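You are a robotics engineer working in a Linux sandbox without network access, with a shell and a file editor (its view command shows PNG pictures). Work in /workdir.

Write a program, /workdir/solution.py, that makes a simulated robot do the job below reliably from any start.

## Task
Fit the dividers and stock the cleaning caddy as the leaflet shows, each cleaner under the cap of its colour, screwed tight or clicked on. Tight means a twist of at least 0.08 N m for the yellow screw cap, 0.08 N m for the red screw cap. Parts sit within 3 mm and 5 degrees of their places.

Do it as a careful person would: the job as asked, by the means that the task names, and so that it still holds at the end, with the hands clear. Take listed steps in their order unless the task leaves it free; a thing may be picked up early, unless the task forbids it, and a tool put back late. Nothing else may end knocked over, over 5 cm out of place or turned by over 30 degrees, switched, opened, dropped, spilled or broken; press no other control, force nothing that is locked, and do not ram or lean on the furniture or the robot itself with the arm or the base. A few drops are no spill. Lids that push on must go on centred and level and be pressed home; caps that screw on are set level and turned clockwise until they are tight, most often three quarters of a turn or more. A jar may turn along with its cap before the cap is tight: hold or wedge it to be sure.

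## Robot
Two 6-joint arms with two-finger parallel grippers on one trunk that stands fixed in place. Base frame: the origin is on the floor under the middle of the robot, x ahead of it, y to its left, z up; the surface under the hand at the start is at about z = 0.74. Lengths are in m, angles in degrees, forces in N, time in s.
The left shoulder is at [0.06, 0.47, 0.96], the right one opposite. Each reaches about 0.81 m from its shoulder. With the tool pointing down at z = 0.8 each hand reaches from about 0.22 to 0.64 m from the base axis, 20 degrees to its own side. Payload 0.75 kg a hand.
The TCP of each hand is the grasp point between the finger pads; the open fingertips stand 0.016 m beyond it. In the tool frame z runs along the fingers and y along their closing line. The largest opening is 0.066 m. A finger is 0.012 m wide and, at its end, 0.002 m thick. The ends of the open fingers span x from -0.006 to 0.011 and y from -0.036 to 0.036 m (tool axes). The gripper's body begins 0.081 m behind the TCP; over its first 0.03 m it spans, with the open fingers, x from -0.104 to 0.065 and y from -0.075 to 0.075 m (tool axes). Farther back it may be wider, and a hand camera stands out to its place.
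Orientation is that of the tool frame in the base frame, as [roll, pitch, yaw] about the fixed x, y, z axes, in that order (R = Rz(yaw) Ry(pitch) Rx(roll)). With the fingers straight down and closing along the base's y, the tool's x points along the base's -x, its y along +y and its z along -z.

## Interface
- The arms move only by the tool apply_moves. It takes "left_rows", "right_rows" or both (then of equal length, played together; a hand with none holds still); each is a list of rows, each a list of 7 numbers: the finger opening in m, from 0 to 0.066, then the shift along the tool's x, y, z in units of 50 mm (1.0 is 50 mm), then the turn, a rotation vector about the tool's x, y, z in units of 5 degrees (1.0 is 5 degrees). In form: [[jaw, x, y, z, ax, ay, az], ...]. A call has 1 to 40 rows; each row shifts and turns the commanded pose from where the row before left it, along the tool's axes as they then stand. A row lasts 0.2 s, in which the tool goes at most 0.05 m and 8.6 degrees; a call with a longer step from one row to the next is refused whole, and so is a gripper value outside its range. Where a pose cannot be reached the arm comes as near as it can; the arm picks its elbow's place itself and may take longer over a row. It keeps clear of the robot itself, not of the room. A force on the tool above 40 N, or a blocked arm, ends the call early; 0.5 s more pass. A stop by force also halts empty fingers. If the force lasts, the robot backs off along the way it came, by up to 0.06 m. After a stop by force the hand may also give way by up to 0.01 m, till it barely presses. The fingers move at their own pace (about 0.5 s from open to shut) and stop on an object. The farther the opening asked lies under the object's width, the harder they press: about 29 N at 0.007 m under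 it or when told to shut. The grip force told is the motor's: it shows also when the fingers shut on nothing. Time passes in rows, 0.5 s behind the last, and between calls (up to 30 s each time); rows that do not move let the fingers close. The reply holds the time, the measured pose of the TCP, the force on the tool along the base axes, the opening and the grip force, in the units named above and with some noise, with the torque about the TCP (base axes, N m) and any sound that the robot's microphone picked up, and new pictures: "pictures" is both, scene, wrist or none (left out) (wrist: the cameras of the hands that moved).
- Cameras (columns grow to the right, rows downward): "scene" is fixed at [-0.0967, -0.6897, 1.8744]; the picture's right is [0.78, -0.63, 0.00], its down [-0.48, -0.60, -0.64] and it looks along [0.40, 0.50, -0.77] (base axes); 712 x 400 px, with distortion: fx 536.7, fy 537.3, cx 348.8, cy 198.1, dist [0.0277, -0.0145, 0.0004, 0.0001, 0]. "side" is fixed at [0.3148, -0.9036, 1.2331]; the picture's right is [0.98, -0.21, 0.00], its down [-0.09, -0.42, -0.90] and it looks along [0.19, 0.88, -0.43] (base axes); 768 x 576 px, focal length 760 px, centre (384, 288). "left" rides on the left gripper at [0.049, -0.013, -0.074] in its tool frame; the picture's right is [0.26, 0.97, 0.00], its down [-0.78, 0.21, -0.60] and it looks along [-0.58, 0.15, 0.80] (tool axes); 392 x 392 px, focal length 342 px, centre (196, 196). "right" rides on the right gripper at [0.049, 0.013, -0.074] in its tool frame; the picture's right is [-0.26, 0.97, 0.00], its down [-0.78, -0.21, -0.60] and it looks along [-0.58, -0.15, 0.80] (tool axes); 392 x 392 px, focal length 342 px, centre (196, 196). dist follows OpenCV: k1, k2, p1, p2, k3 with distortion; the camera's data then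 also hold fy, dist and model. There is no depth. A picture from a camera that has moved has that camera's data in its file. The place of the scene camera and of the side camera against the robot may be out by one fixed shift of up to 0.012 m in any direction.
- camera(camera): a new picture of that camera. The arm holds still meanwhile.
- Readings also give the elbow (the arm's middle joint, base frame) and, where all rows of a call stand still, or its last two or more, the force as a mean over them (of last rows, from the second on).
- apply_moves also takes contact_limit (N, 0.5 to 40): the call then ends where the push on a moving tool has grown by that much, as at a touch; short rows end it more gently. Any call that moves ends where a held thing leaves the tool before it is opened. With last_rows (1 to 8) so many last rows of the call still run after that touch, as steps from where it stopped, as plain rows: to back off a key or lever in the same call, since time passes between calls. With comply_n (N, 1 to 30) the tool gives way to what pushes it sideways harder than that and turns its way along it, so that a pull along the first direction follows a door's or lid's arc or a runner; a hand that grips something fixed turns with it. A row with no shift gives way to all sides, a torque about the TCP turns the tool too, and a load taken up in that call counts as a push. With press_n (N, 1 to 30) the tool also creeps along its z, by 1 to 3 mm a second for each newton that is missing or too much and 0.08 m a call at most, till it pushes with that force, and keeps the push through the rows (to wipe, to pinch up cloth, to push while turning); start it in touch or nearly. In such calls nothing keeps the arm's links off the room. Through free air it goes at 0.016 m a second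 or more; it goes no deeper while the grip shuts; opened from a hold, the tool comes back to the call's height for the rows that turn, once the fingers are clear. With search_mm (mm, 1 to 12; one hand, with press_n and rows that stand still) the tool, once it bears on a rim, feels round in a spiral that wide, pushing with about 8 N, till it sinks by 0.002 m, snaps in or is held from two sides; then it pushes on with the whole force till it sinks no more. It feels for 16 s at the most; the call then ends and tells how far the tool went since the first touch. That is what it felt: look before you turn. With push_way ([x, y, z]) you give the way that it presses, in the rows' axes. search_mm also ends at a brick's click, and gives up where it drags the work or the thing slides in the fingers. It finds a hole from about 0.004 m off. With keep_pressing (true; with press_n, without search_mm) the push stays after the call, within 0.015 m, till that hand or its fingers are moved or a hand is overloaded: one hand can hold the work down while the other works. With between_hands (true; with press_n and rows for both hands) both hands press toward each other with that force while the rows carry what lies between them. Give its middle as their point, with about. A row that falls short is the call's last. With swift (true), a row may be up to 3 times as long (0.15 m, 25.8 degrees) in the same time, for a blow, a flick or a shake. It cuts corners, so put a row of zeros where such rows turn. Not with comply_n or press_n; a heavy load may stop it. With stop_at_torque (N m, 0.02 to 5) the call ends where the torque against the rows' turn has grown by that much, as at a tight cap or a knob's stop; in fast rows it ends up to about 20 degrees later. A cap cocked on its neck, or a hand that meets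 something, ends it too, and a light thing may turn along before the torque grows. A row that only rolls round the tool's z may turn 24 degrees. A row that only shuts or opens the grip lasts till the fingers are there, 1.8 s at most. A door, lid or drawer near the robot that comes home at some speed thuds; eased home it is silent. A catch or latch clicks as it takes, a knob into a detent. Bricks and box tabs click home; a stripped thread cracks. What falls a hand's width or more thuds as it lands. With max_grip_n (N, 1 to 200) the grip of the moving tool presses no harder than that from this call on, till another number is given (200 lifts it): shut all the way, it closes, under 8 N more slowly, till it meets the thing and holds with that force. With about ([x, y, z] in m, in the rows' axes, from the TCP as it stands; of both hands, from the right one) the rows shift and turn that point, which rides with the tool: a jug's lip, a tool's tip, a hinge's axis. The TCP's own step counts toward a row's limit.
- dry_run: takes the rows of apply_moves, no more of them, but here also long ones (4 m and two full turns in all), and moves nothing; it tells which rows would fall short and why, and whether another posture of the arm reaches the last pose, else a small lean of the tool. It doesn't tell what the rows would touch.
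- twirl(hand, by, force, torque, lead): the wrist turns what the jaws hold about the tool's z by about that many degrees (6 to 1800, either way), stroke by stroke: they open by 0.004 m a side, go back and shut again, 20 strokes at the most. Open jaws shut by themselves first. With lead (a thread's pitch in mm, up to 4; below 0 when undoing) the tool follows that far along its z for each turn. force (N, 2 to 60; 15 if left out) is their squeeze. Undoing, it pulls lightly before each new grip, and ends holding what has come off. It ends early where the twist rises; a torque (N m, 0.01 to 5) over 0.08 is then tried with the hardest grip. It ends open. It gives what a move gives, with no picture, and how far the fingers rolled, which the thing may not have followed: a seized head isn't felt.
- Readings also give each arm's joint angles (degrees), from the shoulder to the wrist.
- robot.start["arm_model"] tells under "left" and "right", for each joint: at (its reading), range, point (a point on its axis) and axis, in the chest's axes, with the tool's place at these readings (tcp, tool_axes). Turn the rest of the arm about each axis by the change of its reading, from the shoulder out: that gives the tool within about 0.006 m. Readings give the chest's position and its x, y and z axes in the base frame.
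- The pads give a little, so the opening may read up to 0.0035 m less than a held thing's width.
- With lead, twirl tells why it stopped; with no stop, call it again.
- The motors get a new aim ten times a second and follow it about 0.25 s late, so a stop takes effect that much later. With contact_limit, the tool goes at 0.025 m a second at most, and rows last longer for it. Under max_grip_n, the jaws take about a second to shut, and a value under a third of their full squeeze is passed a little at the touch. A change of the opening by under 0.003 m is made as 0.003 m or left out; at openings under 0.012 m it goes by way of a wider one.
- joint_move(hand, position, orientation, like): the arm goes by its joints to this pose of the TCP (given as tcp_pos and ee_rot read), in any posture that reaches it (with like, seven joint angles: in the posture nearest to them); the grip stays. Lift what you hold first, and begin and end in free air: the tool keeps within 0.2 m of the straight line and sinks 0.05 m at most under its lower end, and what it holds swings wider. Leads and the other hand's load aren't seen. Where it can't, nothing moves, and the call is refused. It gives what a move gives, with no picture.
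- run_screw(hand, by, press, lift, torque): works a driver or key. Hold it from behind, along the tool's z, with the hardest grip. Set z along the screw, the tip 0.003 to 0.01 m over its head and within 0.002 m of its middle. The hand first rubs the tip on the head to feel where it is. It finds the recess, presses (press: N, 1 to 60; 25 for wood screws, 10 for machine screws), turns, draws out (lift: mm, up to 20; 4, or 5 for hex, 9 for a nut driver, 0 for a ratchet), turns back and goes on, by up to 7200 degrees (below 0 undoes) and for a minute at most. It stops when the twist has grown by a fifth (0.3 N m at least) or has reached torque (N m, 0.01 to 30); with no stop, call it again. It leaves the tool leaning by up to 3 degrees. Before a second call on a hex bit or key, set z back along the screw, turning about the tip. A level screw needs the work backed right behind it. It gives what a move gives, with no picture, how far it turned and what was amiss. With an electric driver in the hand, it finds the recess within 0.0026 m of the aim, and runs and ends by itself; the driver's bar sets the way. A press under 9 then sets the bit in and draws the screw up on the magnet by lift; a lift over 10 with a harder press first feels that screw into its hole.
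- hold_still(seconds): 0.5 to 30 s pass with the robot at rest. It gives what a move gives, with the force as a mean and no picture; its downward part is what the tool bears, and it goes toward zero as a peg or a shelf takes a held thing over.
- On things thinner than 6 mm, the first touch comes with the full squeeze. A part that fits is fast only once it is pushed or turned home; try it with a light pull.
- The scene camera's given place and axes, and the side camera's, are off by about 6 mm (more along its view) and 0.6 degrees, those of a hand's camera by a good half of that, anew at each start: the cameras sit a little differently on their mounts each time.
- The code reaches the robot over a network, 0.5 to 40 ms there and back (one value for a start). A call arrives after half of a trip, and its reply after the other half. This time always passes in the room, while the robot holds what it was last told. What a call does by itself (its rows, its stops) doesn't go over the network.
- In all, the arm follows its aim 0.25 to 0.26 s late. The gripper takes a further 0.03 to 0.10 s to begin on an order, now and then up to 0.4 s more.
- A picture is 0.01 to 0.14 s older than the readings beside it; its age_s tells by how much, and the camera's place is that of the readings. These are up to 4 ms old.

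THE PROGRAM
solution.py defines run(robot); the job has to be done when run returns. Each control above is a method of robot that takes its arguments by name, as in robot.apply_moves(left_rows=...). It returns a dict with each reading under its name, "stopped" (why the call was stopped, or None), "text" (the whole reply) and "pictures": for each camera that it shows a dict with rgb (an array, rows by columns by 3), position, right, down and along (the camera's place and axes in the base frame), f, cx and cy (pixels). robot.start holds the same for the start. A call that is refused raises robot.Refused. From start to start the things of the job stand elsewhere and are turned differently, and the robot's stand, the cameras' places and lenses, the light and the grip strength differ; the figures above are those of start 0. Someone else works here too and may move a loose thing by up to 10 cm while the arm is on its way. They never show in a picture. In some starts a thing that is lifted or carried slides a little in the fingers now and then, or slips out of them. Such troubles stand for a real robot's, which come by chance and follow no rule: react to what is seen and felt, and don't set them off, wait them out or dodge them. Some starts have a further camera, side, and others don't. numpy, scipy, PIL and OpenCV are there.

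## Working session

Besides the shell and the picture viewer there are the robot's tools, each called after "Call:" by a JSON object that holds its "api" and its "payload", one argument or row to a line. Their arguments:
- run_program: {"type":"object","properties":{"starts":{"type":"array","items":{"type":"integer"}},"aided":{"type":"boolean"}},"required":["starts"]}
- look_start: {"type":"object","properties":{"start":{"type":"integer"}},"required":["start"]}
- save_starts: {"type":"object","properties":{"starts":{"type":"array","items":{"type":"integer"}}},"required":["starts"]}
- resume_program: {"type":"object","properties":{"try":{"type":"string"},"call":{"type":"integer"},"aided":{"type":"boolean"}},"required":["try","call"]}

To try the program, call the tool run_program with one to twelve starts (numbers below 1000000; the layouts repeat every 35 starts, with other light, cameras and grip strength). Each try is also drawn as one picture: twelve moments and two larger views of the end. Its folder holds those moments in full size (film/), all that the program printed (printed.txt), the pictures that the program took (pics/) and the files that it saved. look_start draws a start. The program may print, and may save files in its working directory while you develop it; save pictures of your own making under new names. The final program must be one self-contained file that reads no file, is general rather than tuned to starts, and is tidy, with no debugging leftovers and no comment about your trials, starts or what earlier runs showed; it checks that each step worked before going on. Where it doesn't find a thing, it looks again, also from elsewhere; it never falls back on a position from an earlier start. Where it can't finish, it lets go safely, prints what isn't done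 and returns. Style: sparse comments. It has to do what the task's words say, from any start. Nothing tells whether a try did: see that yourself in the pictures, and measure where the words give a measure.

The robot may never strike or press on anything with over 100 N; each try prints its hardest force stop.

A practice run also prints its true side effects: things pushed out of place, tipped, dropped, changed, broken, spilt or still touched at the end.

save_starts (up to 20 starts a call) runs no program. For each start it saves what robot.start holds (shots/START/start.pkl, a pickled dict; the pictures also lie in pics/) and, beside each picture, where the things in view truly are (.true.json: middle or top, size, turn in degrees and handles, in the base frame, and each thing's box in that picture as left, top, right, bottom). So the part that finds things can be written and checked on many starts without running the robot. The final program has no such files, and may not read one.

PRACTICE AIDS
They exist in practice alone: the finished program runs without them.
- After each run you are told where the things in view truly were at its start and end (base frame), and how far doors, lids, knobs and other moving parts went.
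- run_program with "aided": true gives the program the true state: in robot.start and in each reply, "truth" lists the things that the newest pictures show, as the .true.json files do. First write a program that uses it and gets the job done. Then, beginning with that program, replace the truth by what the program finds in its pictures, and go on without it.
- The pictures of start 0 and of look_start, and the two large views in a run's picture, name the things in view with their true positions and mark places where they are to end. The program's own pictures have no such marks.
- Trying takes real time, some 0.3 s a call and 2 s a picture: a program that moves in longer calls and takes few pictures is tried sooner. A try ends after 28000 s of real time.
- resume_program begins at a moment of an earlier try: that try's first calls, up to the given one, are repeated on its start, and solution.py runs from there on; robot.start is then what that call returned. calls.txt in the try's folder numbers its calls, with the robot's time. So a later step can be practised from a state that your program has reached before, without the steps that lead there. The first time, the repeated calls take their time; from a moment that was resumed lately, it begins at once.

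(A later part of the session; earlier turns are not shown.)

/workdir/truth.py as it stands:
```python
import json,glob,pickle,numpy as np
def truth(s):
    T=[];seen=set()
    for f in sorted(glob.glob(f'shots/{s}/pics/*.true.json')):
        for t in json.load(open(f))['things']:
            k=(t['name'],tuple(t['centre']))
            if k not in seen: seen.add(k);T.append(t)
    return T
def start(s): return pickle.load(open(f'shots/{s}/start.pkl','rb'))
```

View /workdir/v/scenes0.png

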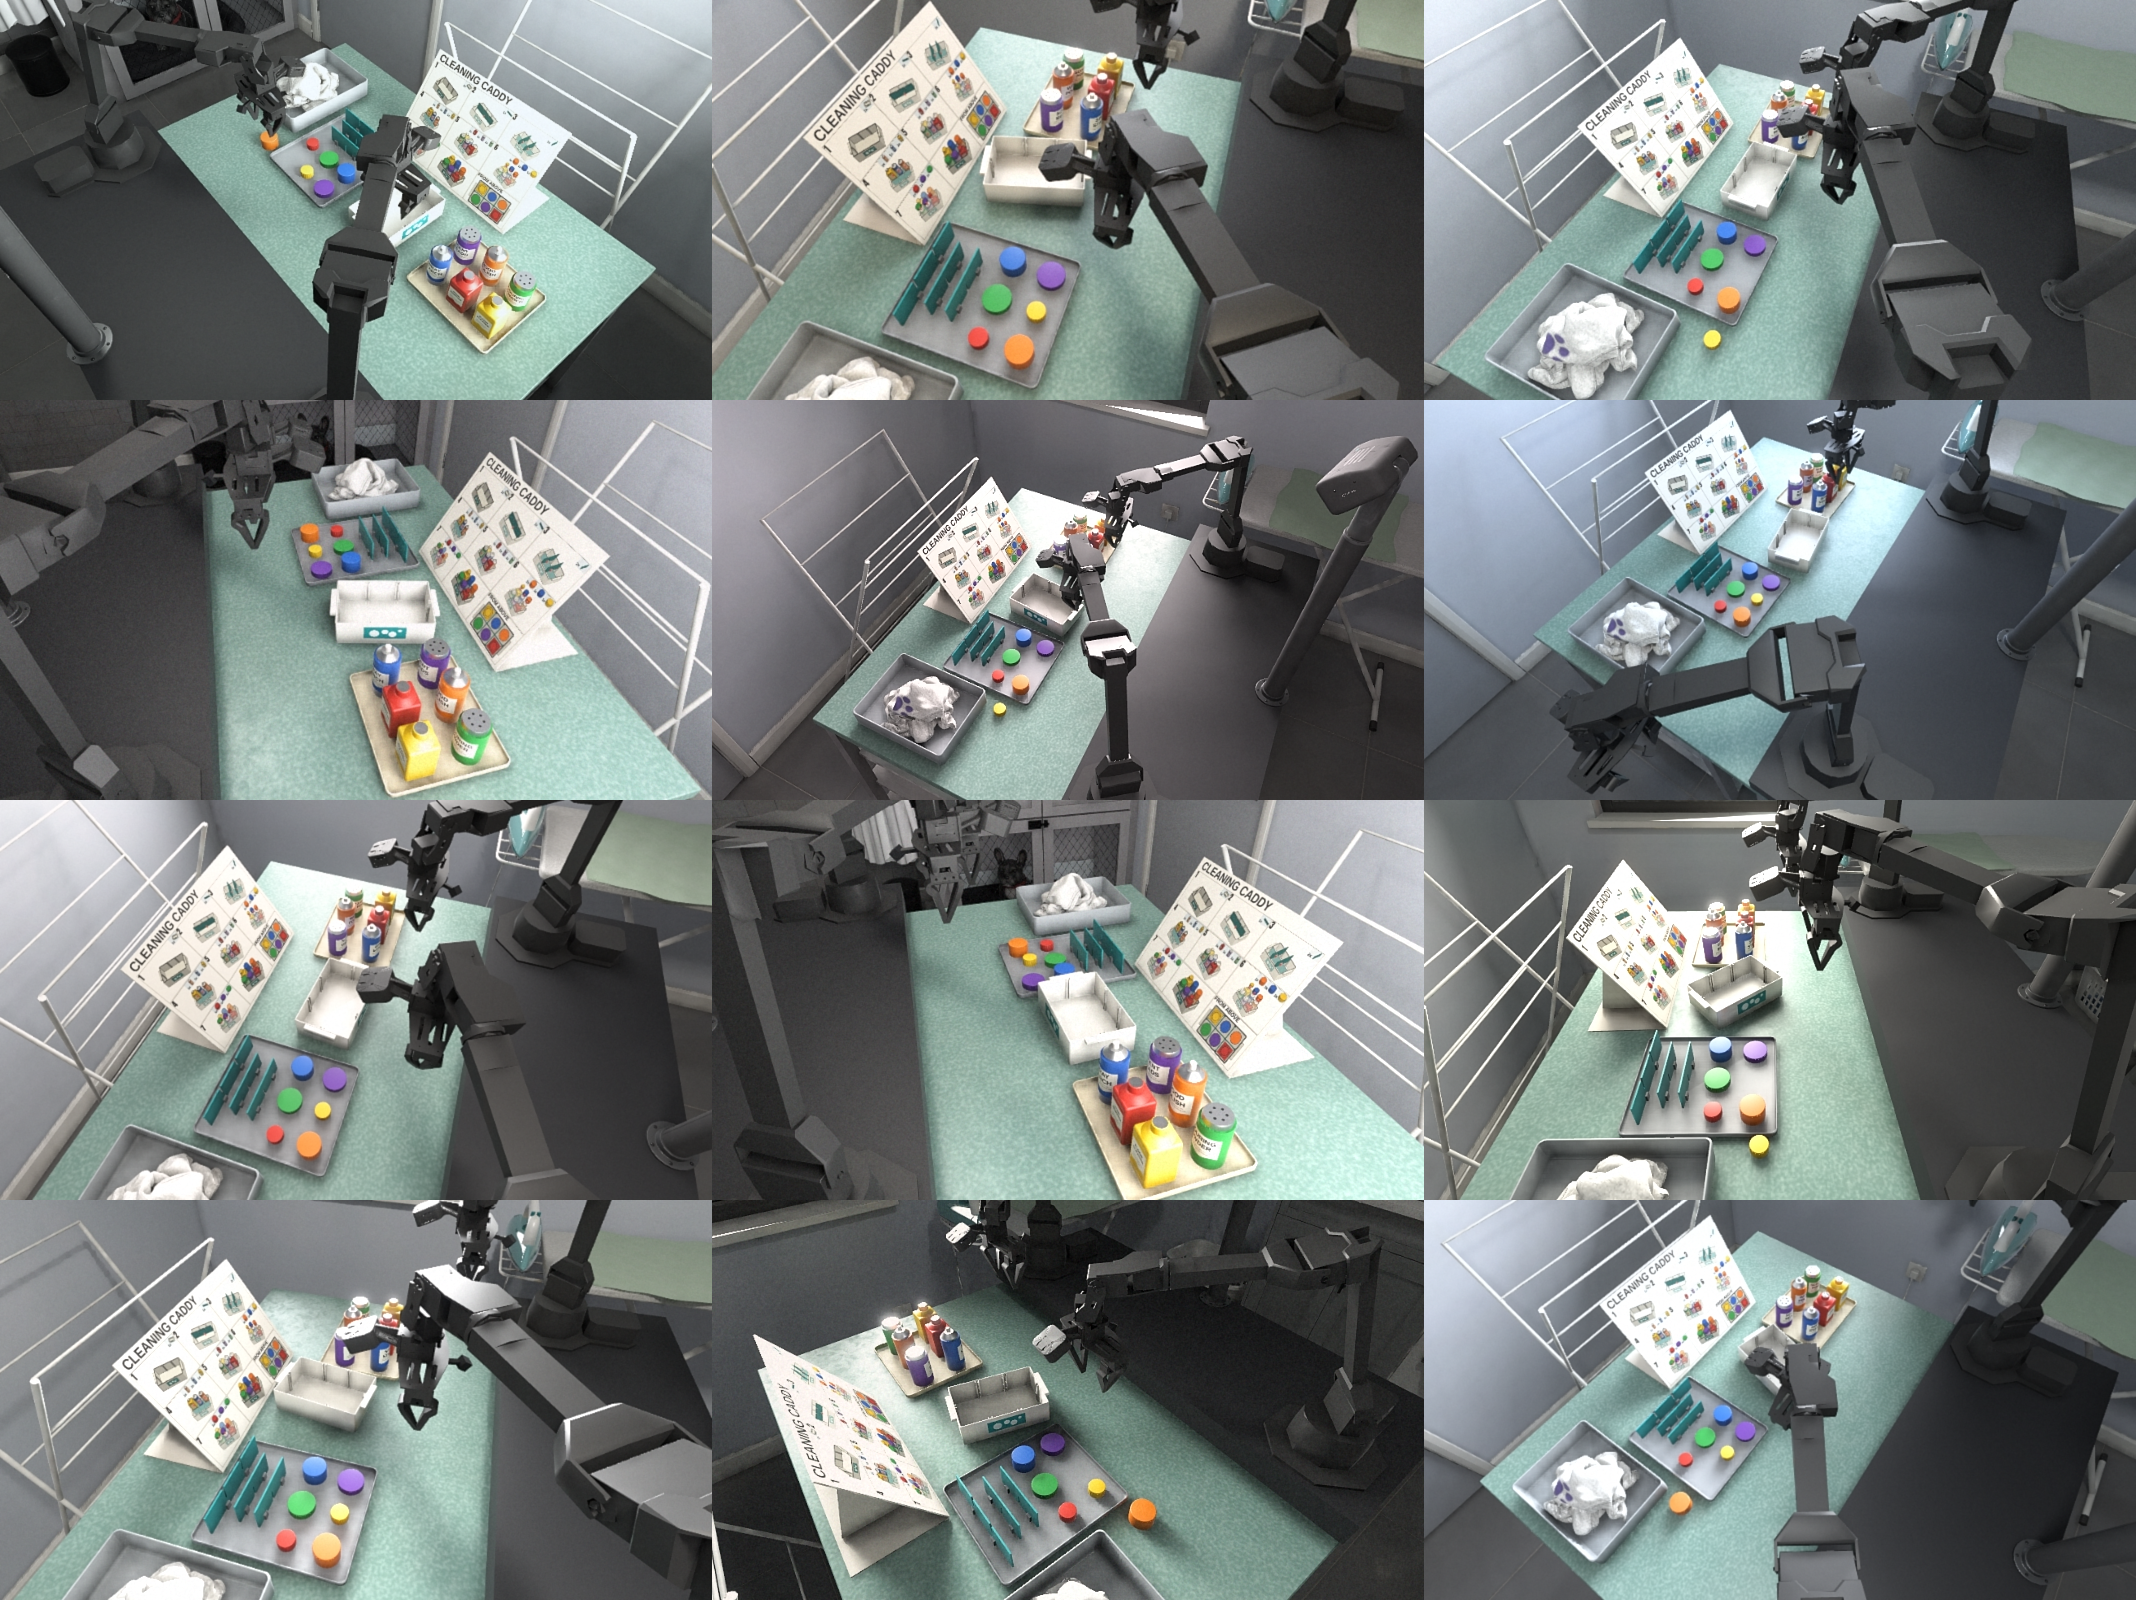

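```bash
cd /workdir; python3 -c "
from truth import *
for s in range(35):
    T=truth(s)
    print(s,' '.join('%s(%d,%d,%d|%d)'%(''.join(w[0] for w in t['name'].split())+('L' if 'lid' in t['name'] else ''),t['centre'][0]*1000,t['centre'][1]*1000,t['foot_top_z'][0]*1000-740,t['yaw']) for t in sorted(T,key=lambda t:t['name'].split()[::-1])))
" | cut -c1-420; python3 -c "
from truth import *
import collections
C=collections.Counter()
for s in range(35):
    for t in truth(s): C[(t['name'],tuple(t['size']),t['tilt'])]+=1
for k,v in sorted(C.items()): print(k,v)
"
```

```text
0 rb(492,-375,4|-90) yb(492,-455,4|-90) cc(539,-99,0|0) bc(492,-295,4|-90) oc(588,-375,4|-90) rsc(526,248,4|-90) ysc(448,170,4|-90) bsc(526,92,4|-90) osc(435,338,0|-67) ld(668,170,4|-90) sd(628,170,4|-90) sd(588,170,4|-90) gslL(526,170,4|-90) pslL(448,92,4|-90) gs(588,-455,4|-90) ps(588,-295,4|-90)
1 rb(492,-375,4|-90) yb(492,-455,4|-90) cc(561,-128,0|16) bc(492,-295,4|-90) oc(588,-375,4|-90) rsc(526,248,4|-90) ysc(448,170,4|-90) bsc(526,92,4|-90) osc(448,248,4|-90) ld(668,170,4|-90) sd(628,170,4|-90) sd(588,170,4|-90) gslL(526,170,4|-90) pslL(448,92,4|-90) gs(588,-455,4|-90) ps(588,-295,4|-90)
2 rb(484,-380,4|-87) yb(488,-460,4|-87) cc(520,-100,0|-90) bc(479,-300,4|-87) oc(580,-374,4|-87) rsc(526,248,4|-90) ysc(432,337,0|-36) bsc(526,92,4|-90) osc(438,249,4|91) ld(668,170,4|-90) sd(628,170,4|-90) sd(588,170,4|-90) gslL(526,170,4|-90) pslL(448,92,4|-90) gs(584,-454,4|-87) ps(575,-294,4|-87)
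3 rb(492,-375,4|-90) yb(492,-455,4|-90) cc(547,-112,0|-15) bc(492,-295,4|-90) oc(588,-375,4|-90) rsc(526,248,4|-90) ysc(448,170,4|-90) bsc(526,92,4|-90) osc(448,248,4|-90) ld(668,170,4|-90) sd(628,170,4|-90) sd(588,170,4|-90) gslL(526,170,4|-90) pslL(448,92,4|-90) gs(588,-455,4|-90) ps(588,-295,4|-90)
4 rb(492,-375,4|-90) yb(492,-455,4|-90) cc(520,-60,0|173) bc(492,-295,4|-90) oc(588,-375,4|-90) rsc(526,248,4|-90) ysc(464,342,0|-139) bsc(526,92,4|-90) osc(448,248,4|-90) ld(668,170,4|-90) sd(628,170,4|-90) sd(588,170,4|-90) gslL(526,170,4|-90) pslL(448,92,4|-90) gs(588,-455,4|-90) ps(588,-295,4|-90)
5 rb(492,-375,4|-90) yb(492,-455,4|-90) cc(459,-100,0|100) bc(492,-295,4|-90) oc(588,-375,4|-90) rsc(526,248,4|-90) ysc(448,170,4|-90) bsc(526,92,4|-90) osc(448,248,4|-90) ld(668,170,4|-90) sd(628,170,4|-90) sd(588,170,4|-90) gslL(526,170,4|-90) pslL(448,92,4|-90) gs(588,-455,4|-90) ps(588,-295,4|-90)
6 rb(478,-424,4|-89) yb(480,-504,4|-89) cc(505,-151,0|-94) bc(477,-344,4|-89) oc(574,-422,4|-89) rsc(526,198,4|-90) ysc(448,120,4|-90) bsc(526,42,4|-90) osc(448,198,4|-90) ld(668,120,4|-90) sd(628,120,4|-90) sd(588,120,4|-90) gslL(526,120,4|-90) pslL(448,42,4|-90) gs(576,-502,4|-89) ps(573,-342,4|-89)
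7 rb(492,-375,4|-90) yb(492,-455,4|-90) cc(511,-90,0|-89) bc(492,-295,4|-90) oc(588,-375,4|-90) rsc(526,248,4|-90) ysc(464,189,4|89) bsc(526,92,4|-90) osc(448,248,4|-90) ld(668,170,4|-90) sd(628,170,4|-90) sd(588,170,4|-90) gslL(526,170,4|-90) pslL(448,92,4|-90) gs(588,-455,4|-90) ps(588,-295,4|-90)
8 rb(492,-375,4|-90) yb(492,-455,4|-90) cc(505,-108,0|-140) bc(492,-295,4|-90) oc(588,-375,4|-90) rsc(526,248,4|-90) ysc(434,318,0|131) bsc(526,92,4|-90) osc(448,248,4|-90) ld(668,170,4|-90) sd(628,170,4|-90) sd(588,170,4|-90) gslL(526,170,4|-90) pslL(448,92,4|-90) gs(588,-455,4|-90) ps(588,-295,4|-90)
9 rb(479,-372,4|-90) yb(479,-452,4|-90) cc(574,-128,0|-7) bc(479,-292,4|-90) oc(575,-371,4|-90) rsc(526,248,4|-90) ysc(448,170,4|-90) bsc(526,92,4|-90) osc(448,248,4|-90) ld(668,170,4|-90) sd(628,170,4|-90) sd(588,170,4|-90) gslL(526,170,4|-90) pslL(448,92,4|-90) gs(575,-451,4|-90) ps(575,-291,4|-90)
10 rb(492,-375,4|-90) yb(492,-455,4|-90) cc(487,-75,0|165) bc(492,-295,4|-90) oc(588,-375,4|-90) rsc(526,248,4|-90) ysc(445,241,4|-45) bsc(526,92,4|-90) osc(413,340,0|-5) ld(668,170,4|-90) sd(628,170,4|-90) sd(588,170,4|-90) gslL(526,170,4|-90) pslL(448,92,4|-90) gs(588,-455,4|-90) ps(588,-295,4|-90)
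11 rb(542,-375,4|-90) yb(542,-455,4|-90) cc(550,-137,0|-14) bc(542,-295,4|-90) oc(638,-375,4|-90) rsc(576,248,4|-90) ysc(498,170,4|-90) bsc(576,92,4|-90) osc(508,341,0|-108) ld(718,170,4|-90) sd(678,170,4|-90) sd(638,170,4|-90) gslL(576,170,4|-90) pslL(498,92,4|-90) gs(638,-455,4|-90) ps(638,-295,4|-90)
12 rb(492,-375,4|-90) yb(492,-455,4|-90) cc(482,-72,0|162) bc(492,-295,4|-90) oc(588,-375,4|-90) rsc(526,248,4|-90) ysc(448,170,4|-90) bsc(526,92,4|-90) osc(448,248,4|-90) ld(668,170,4|-90) sd(628,170,4|-90) sd(588,170,4|-90) gslL(526,170,4|-90) pslL(448,92,4|-90) gs(588,-455,4|-90) ps(588,-295,4|-90)
13 rb(486,-374,4|-91) yb(485,-454,4|-91) cc(543,-77,0|-177) bc(488,-294,4|-91) oc(582,-376,4|-91) rsc(526,248,4|-90) ysc(448,170,4|-90) bsc(526,92,4|-90) osc(463,340,0|36) ld(668,170,4|-90) sd(628,170,4|-90) sd(588,170,4|-90) gslL(526,170,4|-90) pslL(448,92,4|-90) gs(581,-456,4|-91) ps(584,-296,4|-91)
14 rb(478,-376,4|-87) yb(482,-456,4|-87) cc(472,-90,0|-167) bc(474,-297,4|-87) oc(574,-371,4|-87) rsc(526,248,4|-90) ysc(448,170,4|-90) bsc(526,92,4|-90) osc(448,248,4|-90) ld(668,170,4|-90) sd(628,170,4|-90) sd(588,170,4|-90) gslL(526,170,4|-90) pslL(448,92,4|-90) gs(578,-451,4|-87) ps(569,-291,4|-87)
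15 rb(492,-425,4|-90) yb(492,-505,4|-90) cc(454,-174,0|-19) bc(492,-345,4|-90) oc(588,-425,4|-90) rsc(526,198,4|-90) ysc(457,134,4|105) bsc(526,42,4|-90) osc(464,278,0|134) ld(668,120,4|-90) sd(628,120,4|-90) sd(588,120,4|-90) gslL(526,120,4|-90) pslL(448,42,4|-90) gs(588,-505,4|-90) ps(588,-345,4|-90)
16 rb(492,-375,4|-90) yb(492,-455,4|-90) cc(520,-143,0|-175) bc(492,-295,4|-90) oc(588,-375,4|-90) rsc(526,248,4|-90) ysc(439,185,4|-148) bsc(526,92,4|-90) osc(448,248,4|-90) ld(668,170,4|-90) sd(628,170,4|-90) sd(588,170,4|-90) gslL(526,170,4|-90) pslL(448,92,4|-90) gs(588,-455,4|-90) ps(588,-295,4|-90)
17 rb(492,-375,4|-90) yb(492,-455,4|-90) cc(467,-75,0|-172) bc(492,-295,4|-90) oc(588,-375,4|-90) rsc(526,248,4|-90) ysc(448,170,4|-90) bsc(526,92,4|-90) osc(464,324,0|-11) ld(668,170,4|-90) sd(628,170,4|-90) sd(588,170,4|-90) gslL(526,170,4|-90) pslL(448,92,4|-90) gs(588,-455,4|-90) ps(588,-295,4|-90)
18 rb(492,-375,4|-90) yb(492,-455,4|-90) cc(446,-108,0|85) bc(492,-295,4|-90) oc(588,-375,4|-90) rsc(526,248,4|-90) ysc(462,159,4|-101) bsc(526,92,4|-90) osc(397,338,0|-41) ld(668,170,4|-90) sd(628,170,4|-90) sd(588,170,4|-90) gslL(526,170,4|-90) pslL(448,92,4|-90) gs(588,-455,4|-90) ps(588,-295,4|-90)
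19 rb(492,-375,4|-90) yb(492,-455,4|-90) cc(442,-112,0|17) bc(492,-295,4|-90) oc(588,-375,4|-90) rsc(526,248,4|-90) ysc(465,327,0|145) bsc(526,92,4|-90) osc(445,176,4|-159) ld(668,170,4|-90) sd(628,170,4|-90) sd(588,170,4|-90) gslL(526,170,4|-90) pslL(448,92,4|-90) gs(588,-455,4|-90) ps(588,-295,4|-90)
20 rb(478,-422,4|-91) yb(477,-502,4|-91) cc(548,-123,0|-16) bc(479,-342,4|-91) oc(574,-423,4|-91) rsc(526,198,4|-90) ysc(456,111,4|73) bsc(526,42,4|-90) osc(448,198,4|-90) ld(668,120,4|-90) sd(628,120,4|-90) sd(588,120,4|-90) gslL(526,120,4|-90) pslL(448,42,4|-90) gs(572,-503,4|-91) ps(575,-343,4|-91)
21 rb(484,-369,4|-91) yb(482,-449,4|-91) cc(484,-49,0|175) bc(485,-289,4|-91) oc(580,-371,4|-91) rsc(526,248,4|-90) ysc(439,338,0|-34) bsc(526,92,4|-90) osc(461,258,4|14) ld(668,170,4|-90) sd(628,170,4|-90) sd(588,170,4|-90) gslL(526,170,4|-90) pslL(448,92,4|-90) gs(578,-451,4|-91) ps(581,-291,4|-91)
22 rb(492,-375,4|-90) yb(492,-455,4|-90) cc(559,-96,0|4) bc(492,-295,4|-90) oc(588,-375,4|-90) rsc(526,248,4|-90) ysc(448,170,4|-90) bsc(526,92,4|-90) osc(442,234,4|-95) ld(668,170,4|-90) sd(628,170,4|-90) sd(588,170,4|-90) gslL(526,170,4|-90) pslL(448,92,4|-90) gs(588,-455,4|-90) ps(588,-295,4|-90)
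23 rb(476,-368,4|-88) yb(478,-448,4|-88) cc(540,-116,0|-169) bc(474,-288,4|-88) oc(572,-365,4|-88) rsc(526,248,4|-90) ysc(452,187,4|-23) bsc(526,92,4|-90) osc(448,248,4|-90) ld(668,170,4|-90) sd(628,170,4|-90) sd(588,170,4|-90) gslL(526,170,4|-90) pslL(448,92,4|-90) gs(574,-445,4|-88) ps(570,-285,4|-88)
24 rb(492,-375,4|-90) yb(492,-455,4|-90) cc(509,-106,0|-95) bc(492,-295,4|-90) oc(588,-375,4|-90) rsc(526,248,4|-90) ysc(438,240,4|38) bsc(526,92,4|-90) osc(440,330,0|-147) ld(668,170,4|-90) sd(628,170,4|-90) sd(588,170,4|-90) gslL(526,170,4|-90) pslL(448,92,4|-90) gs(588,-455,4|-90) ps(588,-295,4|-90)
25 rb(542,-375,4|-90) yb(542,-455,4|-90) cc(515,-82,0|-162) bc(542,-295,4|-90) oc(638,-375,4|-90) rsc(576,248,4|-90) ysc(498,170,4|-90) bsc(576,92,4|-90) osc(498,248,4|-90) ld(718,170,4|-90) sd(678,170,4|-90) sd(638,170,4|-90) gslL(576,170,4|-90) pslL(498,92,4|-90) gs(638,-455,4|-90) ps(638,-295,4|-90)
26 rb(492,-375,4|-90) yb(492,-455,4|-90) cc(553,-112,0|-14) bc(492,-295,4|-90) oc(588,-375,4|-90) rsc(526,248,4|-90) ysc(451,337,0|144) bsc(526,92,4|-90) osc(448,230,4|-94) ld(668,170,4|-90) sd(628,170,4|-90) sd(588,170,4|-90) gslL(526,170,4|-90) pslL(448,92,4|-90) gs(588,-455,4|-90) ps(588,-295,4|-90)
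27 rb(537,-369,4|-92) yb(535,-449,4|-92) cc(504,-113,0|165) bc(539,-289,4|-92) oc(633,-371,4|-92) rsc(576,248,4|-90) ysc(466,334,0|-10) bsc(576,92,4|-90) osc(498,209,4|-173) ld(718,170,4|-90) sd(678,170,4|-90) sd(638,170,4|-90) gslL(576,170,4|-90) pslL(498,92,4|-90) gs(631,-451,4|-92) ps(635,-291,4|-92)
28 rb(492,-375,4|-90) yb(492,-455,4|-90) cc(555,-136,0|171) bc(492,-295,4|-90) oc(588,-375,4|-90) rsc(526,248,4|-90) ysc(446,161,4|-63) bsc(526,92,4|-90) osc(433,337,0|-58) ld(668,170,4|-90) sd(628,170,4|-90) sd(588,170,4|-90) gslL(526,170,4|-90) pslL(448,92,4|-90) gs(588,-455,4|-90) ps(588,-295,4|-90)
29 rb(492,-375,4|-90) yb(492,-455,4|-90) cc(448,-96,0|-148) bc(492,-295,4|-90) oc(588,-375,4|-90) rsc(526,248,4|-90) ysc(448,170,4|-90) bsc(526,92,4|-90) osc(448,248,4|-90) ld(668,170,4|-90) sd(628,170,4|-90) sd(588,170,4|-90) gslL(526,170,4|-90) pslL(448,92,4|-90) gs(588,-455,4|-90) ps(588,-295,4|-90)
30 rb(492,-375,4|-90) yb(492,-455,4|-90) cc(520,-100,0|-90) bc(492,-295,4|-90) oc(588,-375,4|-90) rsc(526,248,4|-90) ysc(448,329,0|51) bsc(526,92,4|-90) osc(448,248,4|-90) ld(668,170,4|-90) sd(628,170,4|-90) sd(588,170,4|-90) gslL(526,170,4|-90) pslL(448,92,4|-90) gs(588,-455,4|-90) ps(588,-295,4|-90)
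31 rb(481,-370,4|-89) yb(482,-450,4|-89) cc(448,-124,0|-172) bc(481,-290,4|-89) oc(577,-369,4|-89) rsc(526,248,4|-90) ysc(429,341,0|-66) bsc(526,92,4|-90) osc(452,193,4|179) ld(668,170,4|-90) sd(628,170,4|-90) sd(588,170,4|-90) gslL(526,170,4|-90) pslL(448,92,4|-90) gs(578,-449,4|-89) ps(577,-289,4|-89)
32 rb(492,-375,4|-90) yb(492,-455,4|-90) cc(460,-81,0|-18) bc(492,-295,4|-90) oc(588,-375,4|-90) rsc(526,248,4|-90) ysc(448,170,4|-90) bsc(526,92,4|-90) osc(427,340,0|116) ld(668,170,4|-90) sd(628,170,4|-90) sd(588,170,4|-90) gslL(526,170,4|-90) pslL(448,92,4|-90) gs(588,-455,4|-90) ps(588,-295,4|-90)
33 rb(492,-375,4|-90) yb(492,-455,4|-90) cc(491,-93,0|155) bc(492,-295,4|-90) oc(588,-375,4|-90) rsc(526,248,4|-90) ysc(448,170,4|-90) bsc(526,92,4|-90) osc(448,248,4|-90) ld(668,170,4|-90) sd(628,170,4|-90) sd(588,170,4|-90) gslL(526,170,4|-90) pslL(448,92,4|-90) gs(588,-455,4|-90) ps(588,-295,4|-90)
34 rb(492,-375,4|-90) yb(492,-455,4|-90) cc(485,-114,0|-169) bc(492,-295,4|-90) oc(588,-375,4|-90) rsc(526,248,4|-90) ysc(448,170,4|-90) bsc(526,92,4|-90) osc(447,338,0|36) ld(668,170,4|-90) sd(628,170,4|-90) sd(588,170,4|-90) gslL(526,170,4|-90) pslL(448,92,4|-90) gs(588,-455,4|-90) ps(588,-295,4|-90)
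('blue can', (0.05, 0.05, 0.126), 0) 35
('blue spray cap', (0.05, 0.05, 0.032), 0) 35
('cleaning caddy', (0.234, 0.139, 0.062), 0) 35
('green shaker', (0.054, 0.054, 0.096), 0) 35
('green shaker lid', (0.055, 0.055, 0.015), 0) 35
('long divider', (0.202, 0.003, 0.056), 0) 35
('orange can', (0.05, 0.05, 0.126), 0) 35
('orange spray cap', (0.05, 0.05, 0.032), 0) 35
('purple shaker', (0.054, 0.054, 0.096), 0) 35
('purple shaker lid', (0.055, 0.055, 0.015), 0) 35
('red bottle', (0.054, 0.054, 0.112), 0) 35
('red screw cap', (0.036, 0.036, 0.019), 0) 35
('short divider', (0.131, 0.003, 0.056), 0) 70
('yellow bottle', (0.054, 0.054, 0.112), 0) 35
('yellow screw cap', (0.036, 0.036, 0.019), 0) 35
```

```bash
cd /workdir; cat > cams.py <<'E'
import numpy as np, cv2
def Rc(p): return np.array([p['right'],p['down'],p['along']],float)
def proj(p,X):
    X=np.atleast_2d(X);q=(X-p['position'])@Rc(p).T
    x=q[:,0]/q[:,2];y=q[:,1]/q[:,2]
    if 'dist' in p:
        k1,k2,p1,p2,k3=p['dist'];r=x*x+y*y;s=1+k1*r+k2*r*r+k3*r**3
        x,y=x*s+2*p1*x*y+p2*(r+2*x*x),y*s+p1*(r+2*y*y)+2*p2*x*y
    return np.c_[p['f']*x+p['cx'],p.get('fy',p['f'])*y+p['cy']]
def ray(p,uv):
    K=np.array([[p['f'],0,p['cx']],[0,p.get('fy',p['f']),p['cy']],[0,0,1.]])
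    n=cv2.undistortPoints(np.array(uv,float).reshape(-1,1,2),K,np.array(p.get('dist',[0]*5),float)).reshape(-1,2)
    d=np.c_[n,np.ones(len(n))]@Rc(p);return d/np.linalg.norm(d,axis=1)[:,None]
def tri(obs):
    A=np.zeros((3,3));b=np.zeros(3)
    for p,uv in obs:
        d=ray(p,uv)[0];M=np.eye(3)-np.outer(d,d);A+=M;b+=M@p['position']
    return np.linalg.solve(A,b)
def onz(p,uv,z):
    d=ray(p,uv);return p['position']+d*((z-p['position'][2])/d[:,2])[:,None]
E
python3 -c "
from truth import *;from cams import *
P=start(0)['pictures']
print(tri([(P['scene'],(440,49)),(P['side'],(611,98))]))
print(tri([(P['scene'],(500,233)),(P['side'],(636,431))]))
print(onz(P['side'],[(501,272),(636,431)],0.74))
for s in range(0,38):
    S=start(s);P=S['pictures']
    print(s,np.round(P['side']['position'],2),P['side']['rgb'].shape[:2],round(P['side']['f']),round(P['scene']['f']),P['left']['f'],P['right']['f'],P['left']['rgb'].shape[:2],'dist' in P['left'],S['left_tcp_pos'],S['right_tcp_pos'],np.round(S['left_ee_rot']),np.round(S['right_ee_rot']))
from PIL import Image
W=[]
for s in range(35):
    S=start(s);p=S['pictures']['scene']
    T=truth(s);ld=[t for t in T if t['name']=='long divider'][0]['centre']
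    o=np.array([ld[0]-0.668,ld[1]-0.17,0])
    a=np.array([0.84,0.10,1.04])+o;u=np.array([0,-0.42,0]);v=np.array([-0.17,0,-0.32])
    g=a+np.linspace(0,1,280)[None,:,None]*u+np.linspace(0,1,230)[:,None,None]*v
    m=proj(p,g.reshape(-1,3)).reshape(230,280,2).astype(np.float32)
    W.append(cv2.remap(p['rgb'],m[...,0],m[...,1],cv2.INTER_CUBIC))
Image.fromarray(np.vstack([np.hstack(W[i*7:i*7+7]) for i in range(5)])).save('v/leaves.png')
"
```

```text
[0.87291972 0.12447517 1.00972475]
[ 0.72669659 -0.29265922  0.7377771 ]
[[ 0.72060143  0.13072124  0.74      ]
 [ 0.72052519 -0.29744392  0.74      ]]
0 [ 0.31 -0.9   1.23] (576, 768) 760 537 341.6 341.6 (392, 392) False [0.3229, 0.1424, 1.0281] [0.3897, -0.2229, 1.0326] [179.  -1. 180.] [-180.   -1. -180.]
1 [ 0.11 -0.89  1.15] (576, 768) 791 468 341.6 341.6 (392, 392) False [0.3435, 0.0779, 0.965] [0.3658, -0.1999, 1.0457] [179.  -1. 180.] [-179.   -1. -180.]
2 [ 0.13 -0.85  1.21] (576, 768) 785 374 341.6 341.6 (392, 392) False [0.2757, 0.0863, 1.065] [0.3236, -0.1389, 1.035] [179.  -0. 180.] [-179.   -1. -180.]
3 [0.1  1.01 1.33] (576, 768) 791 446 341.6 341.6 (392, 392) False [0.337, 0.1041, 0.9938] [0.3033, -0.1814, 1.0717] [179.  -1. 180.] [-179.   -0. -180.]
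4 [0.05 0.68 1.21] (576, 768) 727 537 341.6 341.6 (392, 392) False [0.3412, 0.0882, 1.0387] [0.3547, -0.2187, 1.0092] [179.  -1. 180.] [-179.   -1. -180.]
5 [ 0.23 -0.86  1.23] (576, 768) 791 379 341.6 341.6 (392, 392) False [0.3433, 0.6942, 0.9634] [0.377, -0.178, 1.0058] [-179.   -1. -180.] [-179.   -0. -180.]
6 [0.21 0.68 1.06] (576, 768) 771 393 341.6 341.6 (392, 392) False [0.2827, 0.0568, 1.0489] [0.3489, -0.2287, 1.0509] [179.  -1. 180.] [-179.   -1. -180.]
7 [0.07 0.64 1.2 ] (576, 768) 768 476 341.6 341.6 (392, 392) False [0.3314, 0.1208, 1.029] [0.2609, -0.1237, 1.0703] [179.  -1. 180.] [-179.   -0. -180.]
8 [ 0.27 -0.9   1.18] (576, 768) 774 376 341.6 341.6 (392, 392) False [0.3291, 0.1279, 1.0458] [0.3593, -0.2119, 1.0178] [179.  -0. 180.] [-179.   -1. -180.]
9 [-0.02 -0.81  1.17] (576, 768) 791 415 341.6 341.6 (392, 392) False [0.3352, 0.1092, 1.0228] [0.3026, -0.1829, 1.0853] [179.  -1. 180.] [-179.   -0. -180.]
10 [0.19 0.82 1.06] (576, 768) 791 415 341.6 341.6 (392, 392) False [0.3901, 0.1463, 0.9658] [0.3641, -0.2029, 1.01] [179.  -1. 180.] [-179.   -1. -180.]
11 [0.09 0.74 1.14] (576, 768) 777 382 341.6 341.6 (392, 392) False [0.3417, 0.0849, 1.0268] [0.3092, -0.7353, 1.0684] [179.  -1. 180.] [179.  -1. 180.]
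12 [0.26 0.73 1.15] (576, 768) 771 425 341.6 341.6 (392, 392) False [0.338, 0.1009, 1.0176] [0.3564, -0.2169, 1.0315] [179.  -0. 180.] [-180.   -1. -180.]
13 [0.12 0.73 1.23] (576, 768) 701 537 341.6 341.6 (392, 392) False [0.321, 0.1464, 1.0251] [0.385, -0.1588, 0.966] [179.  -0. 180.] [-179.   -1. -180.]
14 [ 0.26 -0.94  1.16] (576, 768) 791 483 341.6 341.6 (392, 392) False [0.2795, 0.0707, 1.0741] [0.3537, -0.221, 1.0232] [179.  -0. 180.] [-179.   -1. -180.]
15 [ 0.04 -0.88  1.1 ] (576, 768) 733 537 341.6 341.6 (392, 392) False [0.3447, 0.0723, 0.9654] [0.3737, -0.2587, 1.0627] [179.  -0. 180.] [-179.   -1. -180.]
16 [ 0.27 -0.96  1.06] (576, 768) 791 372 341.6 341.6 (392, 392) False [0.2748, 0.0893, 1.0548] [0.3722, -0.2546, 1.0103] [179.  -0. 180.] [-180.   -1. -180.]
17 [0.11 1.08 1.28] (576, 768) 791 406 341.6 341.6 (392, 392) False [0.2634, 0.1205, 1.0873] [0.3287, -0.1271, 1.045] [179.  -0. 180.] [-179.   -1. -180.]
18 [ 0.14 -0.86  1.26] (576, 768) 791 369 341.6 341.6 (392, 392) False [0.33, 0.1225, 0.9945] [0.2684, -0.106, 1.0765] [179.  -1. 180.] [-179.   -0. -180.]
19 [ 0.25 -0.85  1.28] (576, 768) 735 514 341.6 341.6 (392, 392) False [0.4311, 0.7497, 0.9468] [0.3992, -0.2638, 1.0372] [-179.   -2. -180.] [-180.   -1. -180.]
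20 [ 0.31 -0.9   1.32] (576, 768) 693 537 341.6 341.6 (392, 392) False [0.3605, 0.6744, 1.044] [0.3448, -0.2356, 1.0595] [-179.   -1. -180.] [-179.   -1. -180.]
21 [0.23 0.77 1.15] (576, 768) 683 487 341.6 341.6 (392, 392) False [0.3361, 0.1051, 0.9948] [0.3166, -0.1554, 1.0196] [179.  -1. 180.] [-179.   -0. -180.]
22 [ 0.16 -0.86  1.28] (576, 768) 790 398 341.6 341.6 (392, 392) False [0.3353, 0.1102, 1.0313] [0.3066, -0.1753, 1.0888] [179.  -0. 180.] [-179.   -1. -180.]
23 [ 0.13 -0.9   1.12] (576, 768) 791 537 341.6 341.6 (392, 392) False [0.3413, 0.0879, 0.9656] [0.3713, -0.1896, 1.0105] [179.  -0. 180.] [-179.   -1. -180.]
24 [0.05 0.71 1.18] (576, 768) 791 434 341.6 341.6 (392, 392) False [0.338, 0.0989, 1.0388] [0.3182, -0.1526, 1.0573] [179.  -1. 180.] [-180.   -0. -180.]
25 [ 0.37 -0.88  1.21] (576, 768) 737 367 341.6 341.6 (392, 392) False [0.4177, 0.7645, 0.9952] [0.3147, -0.1604, 1.0783] [-179.   -1. -180.] [-179.   -0. -180.]
26 [0.11 1.11 1.17] (576, 768) 791 537 341.6 341.6 (392, 392) False [0.3235, 0.1404, 0.9946] [0.3828, -0.1633, 0.9873] [179.  -1. 180.] [-179.   -1. -180.]
27 [0.17 0.75 1.21] (576, 768) 790 537 341.6 341.6 (392, 392) False [0.3272, 0.1323, 1.0185] [0.304, -0.7402, 1.077] [179.  -1. 180.] [179.  -1. 180.]
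28 [ 0.23 -0.91  1.17] (576, 768) 791 462 341.6 341.6 (392, 392) False [0.4015, 0.1102, 0.9653] [0.3539, -0.2216, 1.0178] [179.  -1. 180.] [-179.   -1. -180.]
29 [ 0.32 -0.85  1.31] (576, 768) 697 537 341.6 341.6 (392, 392) False [0.3442, 0.6959, 1.0385] [0.3074, -0.1734, 1.0669] [-179.   -1. -180.] [-179.   -0. -180.]
30 [0.27 0.79 1.08] (576, 768) 716 426 341.6 341.6 (392, 392) False [0.3343, 0.1124, 1.0233] [0.3059, -0.1778, 1.063] [179.  -1. 180.] [-179.   -0. -180.]
31 [ 0.25 -0.85  1.27] (576, 768) 741 343 341.6 341.6 (392, 392) False [0.3496, 0.6872, 0.9889] [0.3635, -0.204, 1.0221] [-179.   -1. -180.] [-180.   -1. -180.]
32 [0.12 0.76 1.2 ] (576, 768) 715 537 341.6 341.6 (392, 392) False [0.2711, 0.1005, 1.0833] [0.3655, -0.2015, 1.0348] [179.  -0. 180.] [-179.   -1. -180.]
33 [0.12 0.69 1.16] (576, 768) 768 537 341.6 341.6 (392, 392) False [0.3259, 0.135, 1.0352] [0.3752, -0.2397, 1.0688] [179.  -1. 180.] [-180.   -1. -180.]
34 [0.4  0.77 1.27] (576, 768) 623 482 341.6 341.6 (392, 392) False [0.3277, 0.1301, 0.9964] [0.3096, -0.7326, 0.997] [179.  -1. 180.] [179.  -1. 180.]
35 [0.06 0.73 1.18] (576, 768) 765 537 341.6 341.6 (392, 392) False [0.3774, 0.1776, 0.9902] [0.369, -0.194, 1.0193] [179.  -1. 180.] [-179.   -1. -180.]
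36 [-0.02 -0.76  1.29] (576, 768) 727 404 341.6 341.6 (392, 392) False [0.3256, 0.1363, 1.0022] [0.3593, -0.2109, 1.0103] [179.  -1. 180.] [-179.   -1. -180.]
37 [0.22 0.74 1.25] (576, 768) 710 397 341.6 341.6 (392, 392) False [0.3277, 0.1316, 1.0526] [0.3176, -0.1529, 1.0236] [179.  -1. 180.] [-179.   -1. -180.]
```

View /workdir/v/leaves.png

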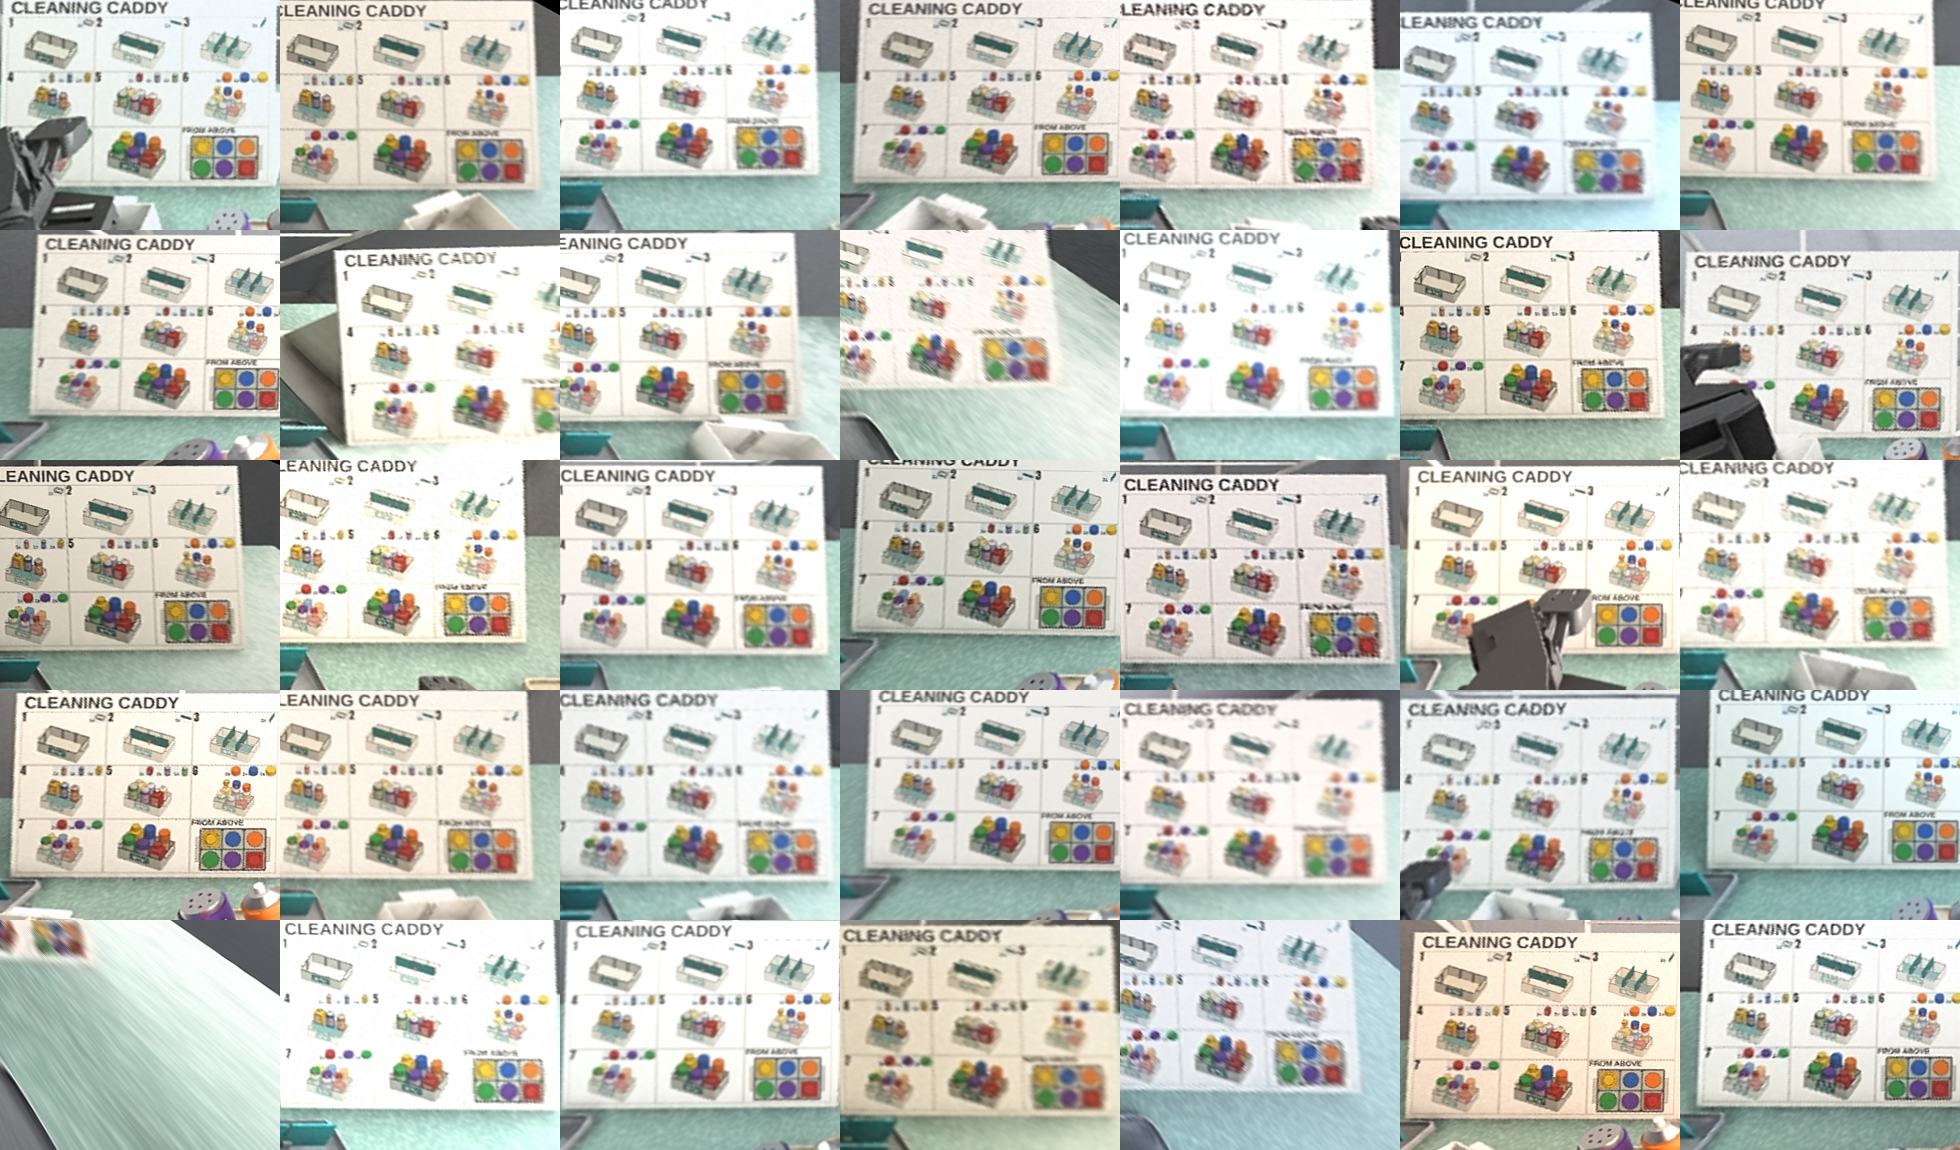

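```bash
cd /workdir
cat > solution.py <<'E'
import numpy as np, pickle, os, time
from scipy.spatial.transform import Rotation as Ro
LOG=[]
def pose(r,h): return np.array(r[h+'_tcp_pos']),Ro.from_euler('xyz',r[h+'_ee_rot'],degrees=True).as_matrix()
def down(yaw=0,pitch=0,roll=0):
    return Ro.from_euler('ZYX',[yaw,pitch,roll],degrees=True).as_matrix()@np.diag([-1.,1,-1])
def run(robot):
    print(os.getcwd(),os.listdir('.'),os.path.exists('/workdir/cams.py'),os.cpu_count())
    print([a for a in dir(robot) if not a.startswith('_')])
    cur={'r':robot.start}
    cmd={h:pose(robot.start,h) for h in('left','right')}
    LOG.append(('start',None,robot.start))
    def go(h,p,R,jaw=0.066,pic='wrist',hold=2,v=0.03,**kw):
        p0,R0=cmd[h];p=np.array(p,float)
        rv=Ro.from_matrix(R0.T@R).as_rotvec()
        n=int(max(1,np.ceil(np.linalg.norm(p-p0)/v),np.ceil(np.degrees(np.linalg.norm(rv))/8)))
        rows=[];Rk=R0
        for k in range(n):
            rows.append([jaw,*(Rk.T@(p-p0)/n/0.05),*(np.degrees(rv)/n/5)]);Rk=Rk@Ro.from_rotvec(rv/n).as_matrix()
        rows+=[[jaw,0,0,0,0,0,0]]*hold
        t=time.time()
        r=robot.apply_moves(**{h+'_rows':[[float(x) for x in w] for w in rows]},**({'pictures':pic} if pic else {}),**kw)
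        cmd[h]=(p,R);cur['r']=r
        pm,Rm=pose(r,h)
        print(len(LOG),h,np.round(p,3),'err mm',np.round((pm-p)*1000,1),'deg',np.round(np.degrees(Ro.from_matrix(Rm@R.T).as_rotvec()),1),r[h+'_contact_force'],r[h+'_grip_width'],r['stopped'],r['t'],round(time.time()-t,1))
        LOG.append((h,(p,R),r));return r
    go('left',[0.36,0.25,1.0],down())
    go('right',[0.45,-0.1,0.95],down())
    print(cur['r']['text'])
    go('right',[0.50,-0.1,0.88],down())
    go('right',[0.58,-0.1,0.86],down())
    go('right',[0.54,-0.1,0.86],down(90))
    go('right',[0.54,-0.1,0.86],down(-90))
    go('right',[0.54,-0.1,0.92],down(0,0))
    go('right',[0.54,-0.1,0.92],down(0,25))
    go('right',[0.60,0.0,0.97],down(0,-25))
    go('right',[0.62,-0.15,0.94],down(0,-20))
    go('right',[0.45,-0.38,0.96],down(0,0))
    go('right',[0.54,-0.38,0.94],down(0,0))
    go('right',[0.36,-0.38,0.90],down(0,0))
    for k in range(4): go('right',[0.36+0.001*(k+1),-0.38,0.90],down(0,0),pic=None)
    for k in range(8): go('right',[0.364-0.002*(k+1),-0.38,0.90],down(0,0),pic=None)
    for k in range(6): go('right',[0.348,-0.38+0.002*(k+1),0.90],down(0,0),pic=None)
    for k in range(6): go('right',[0.348,-0.368,0.90+0.002*(k+1)],down(0,0),pic=None)
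    go('right',[0.36,-0.38,0.95],down(0,0),jaw=0.03)
    go('right',[0.36,-0.38,0.95],down(0,0),jaw=0.0,hold=4)
    go('left',[0.42,0.17,0.88],down())
    go('left',[0.52,0.17,0.85],down())
    go('left',[0.62,0.17,0.87],down(-90))
    go('left',[0.62,0.17,0.87],down(90))
    go('left',[0.55,0.17,0.90],down(0))
    go('left',[0.50,-0.1,0.9],down(0),pic='both')
    pickle.dump(LOG,open('log.pkl','wb'))
E
```

```text
(no output)
```

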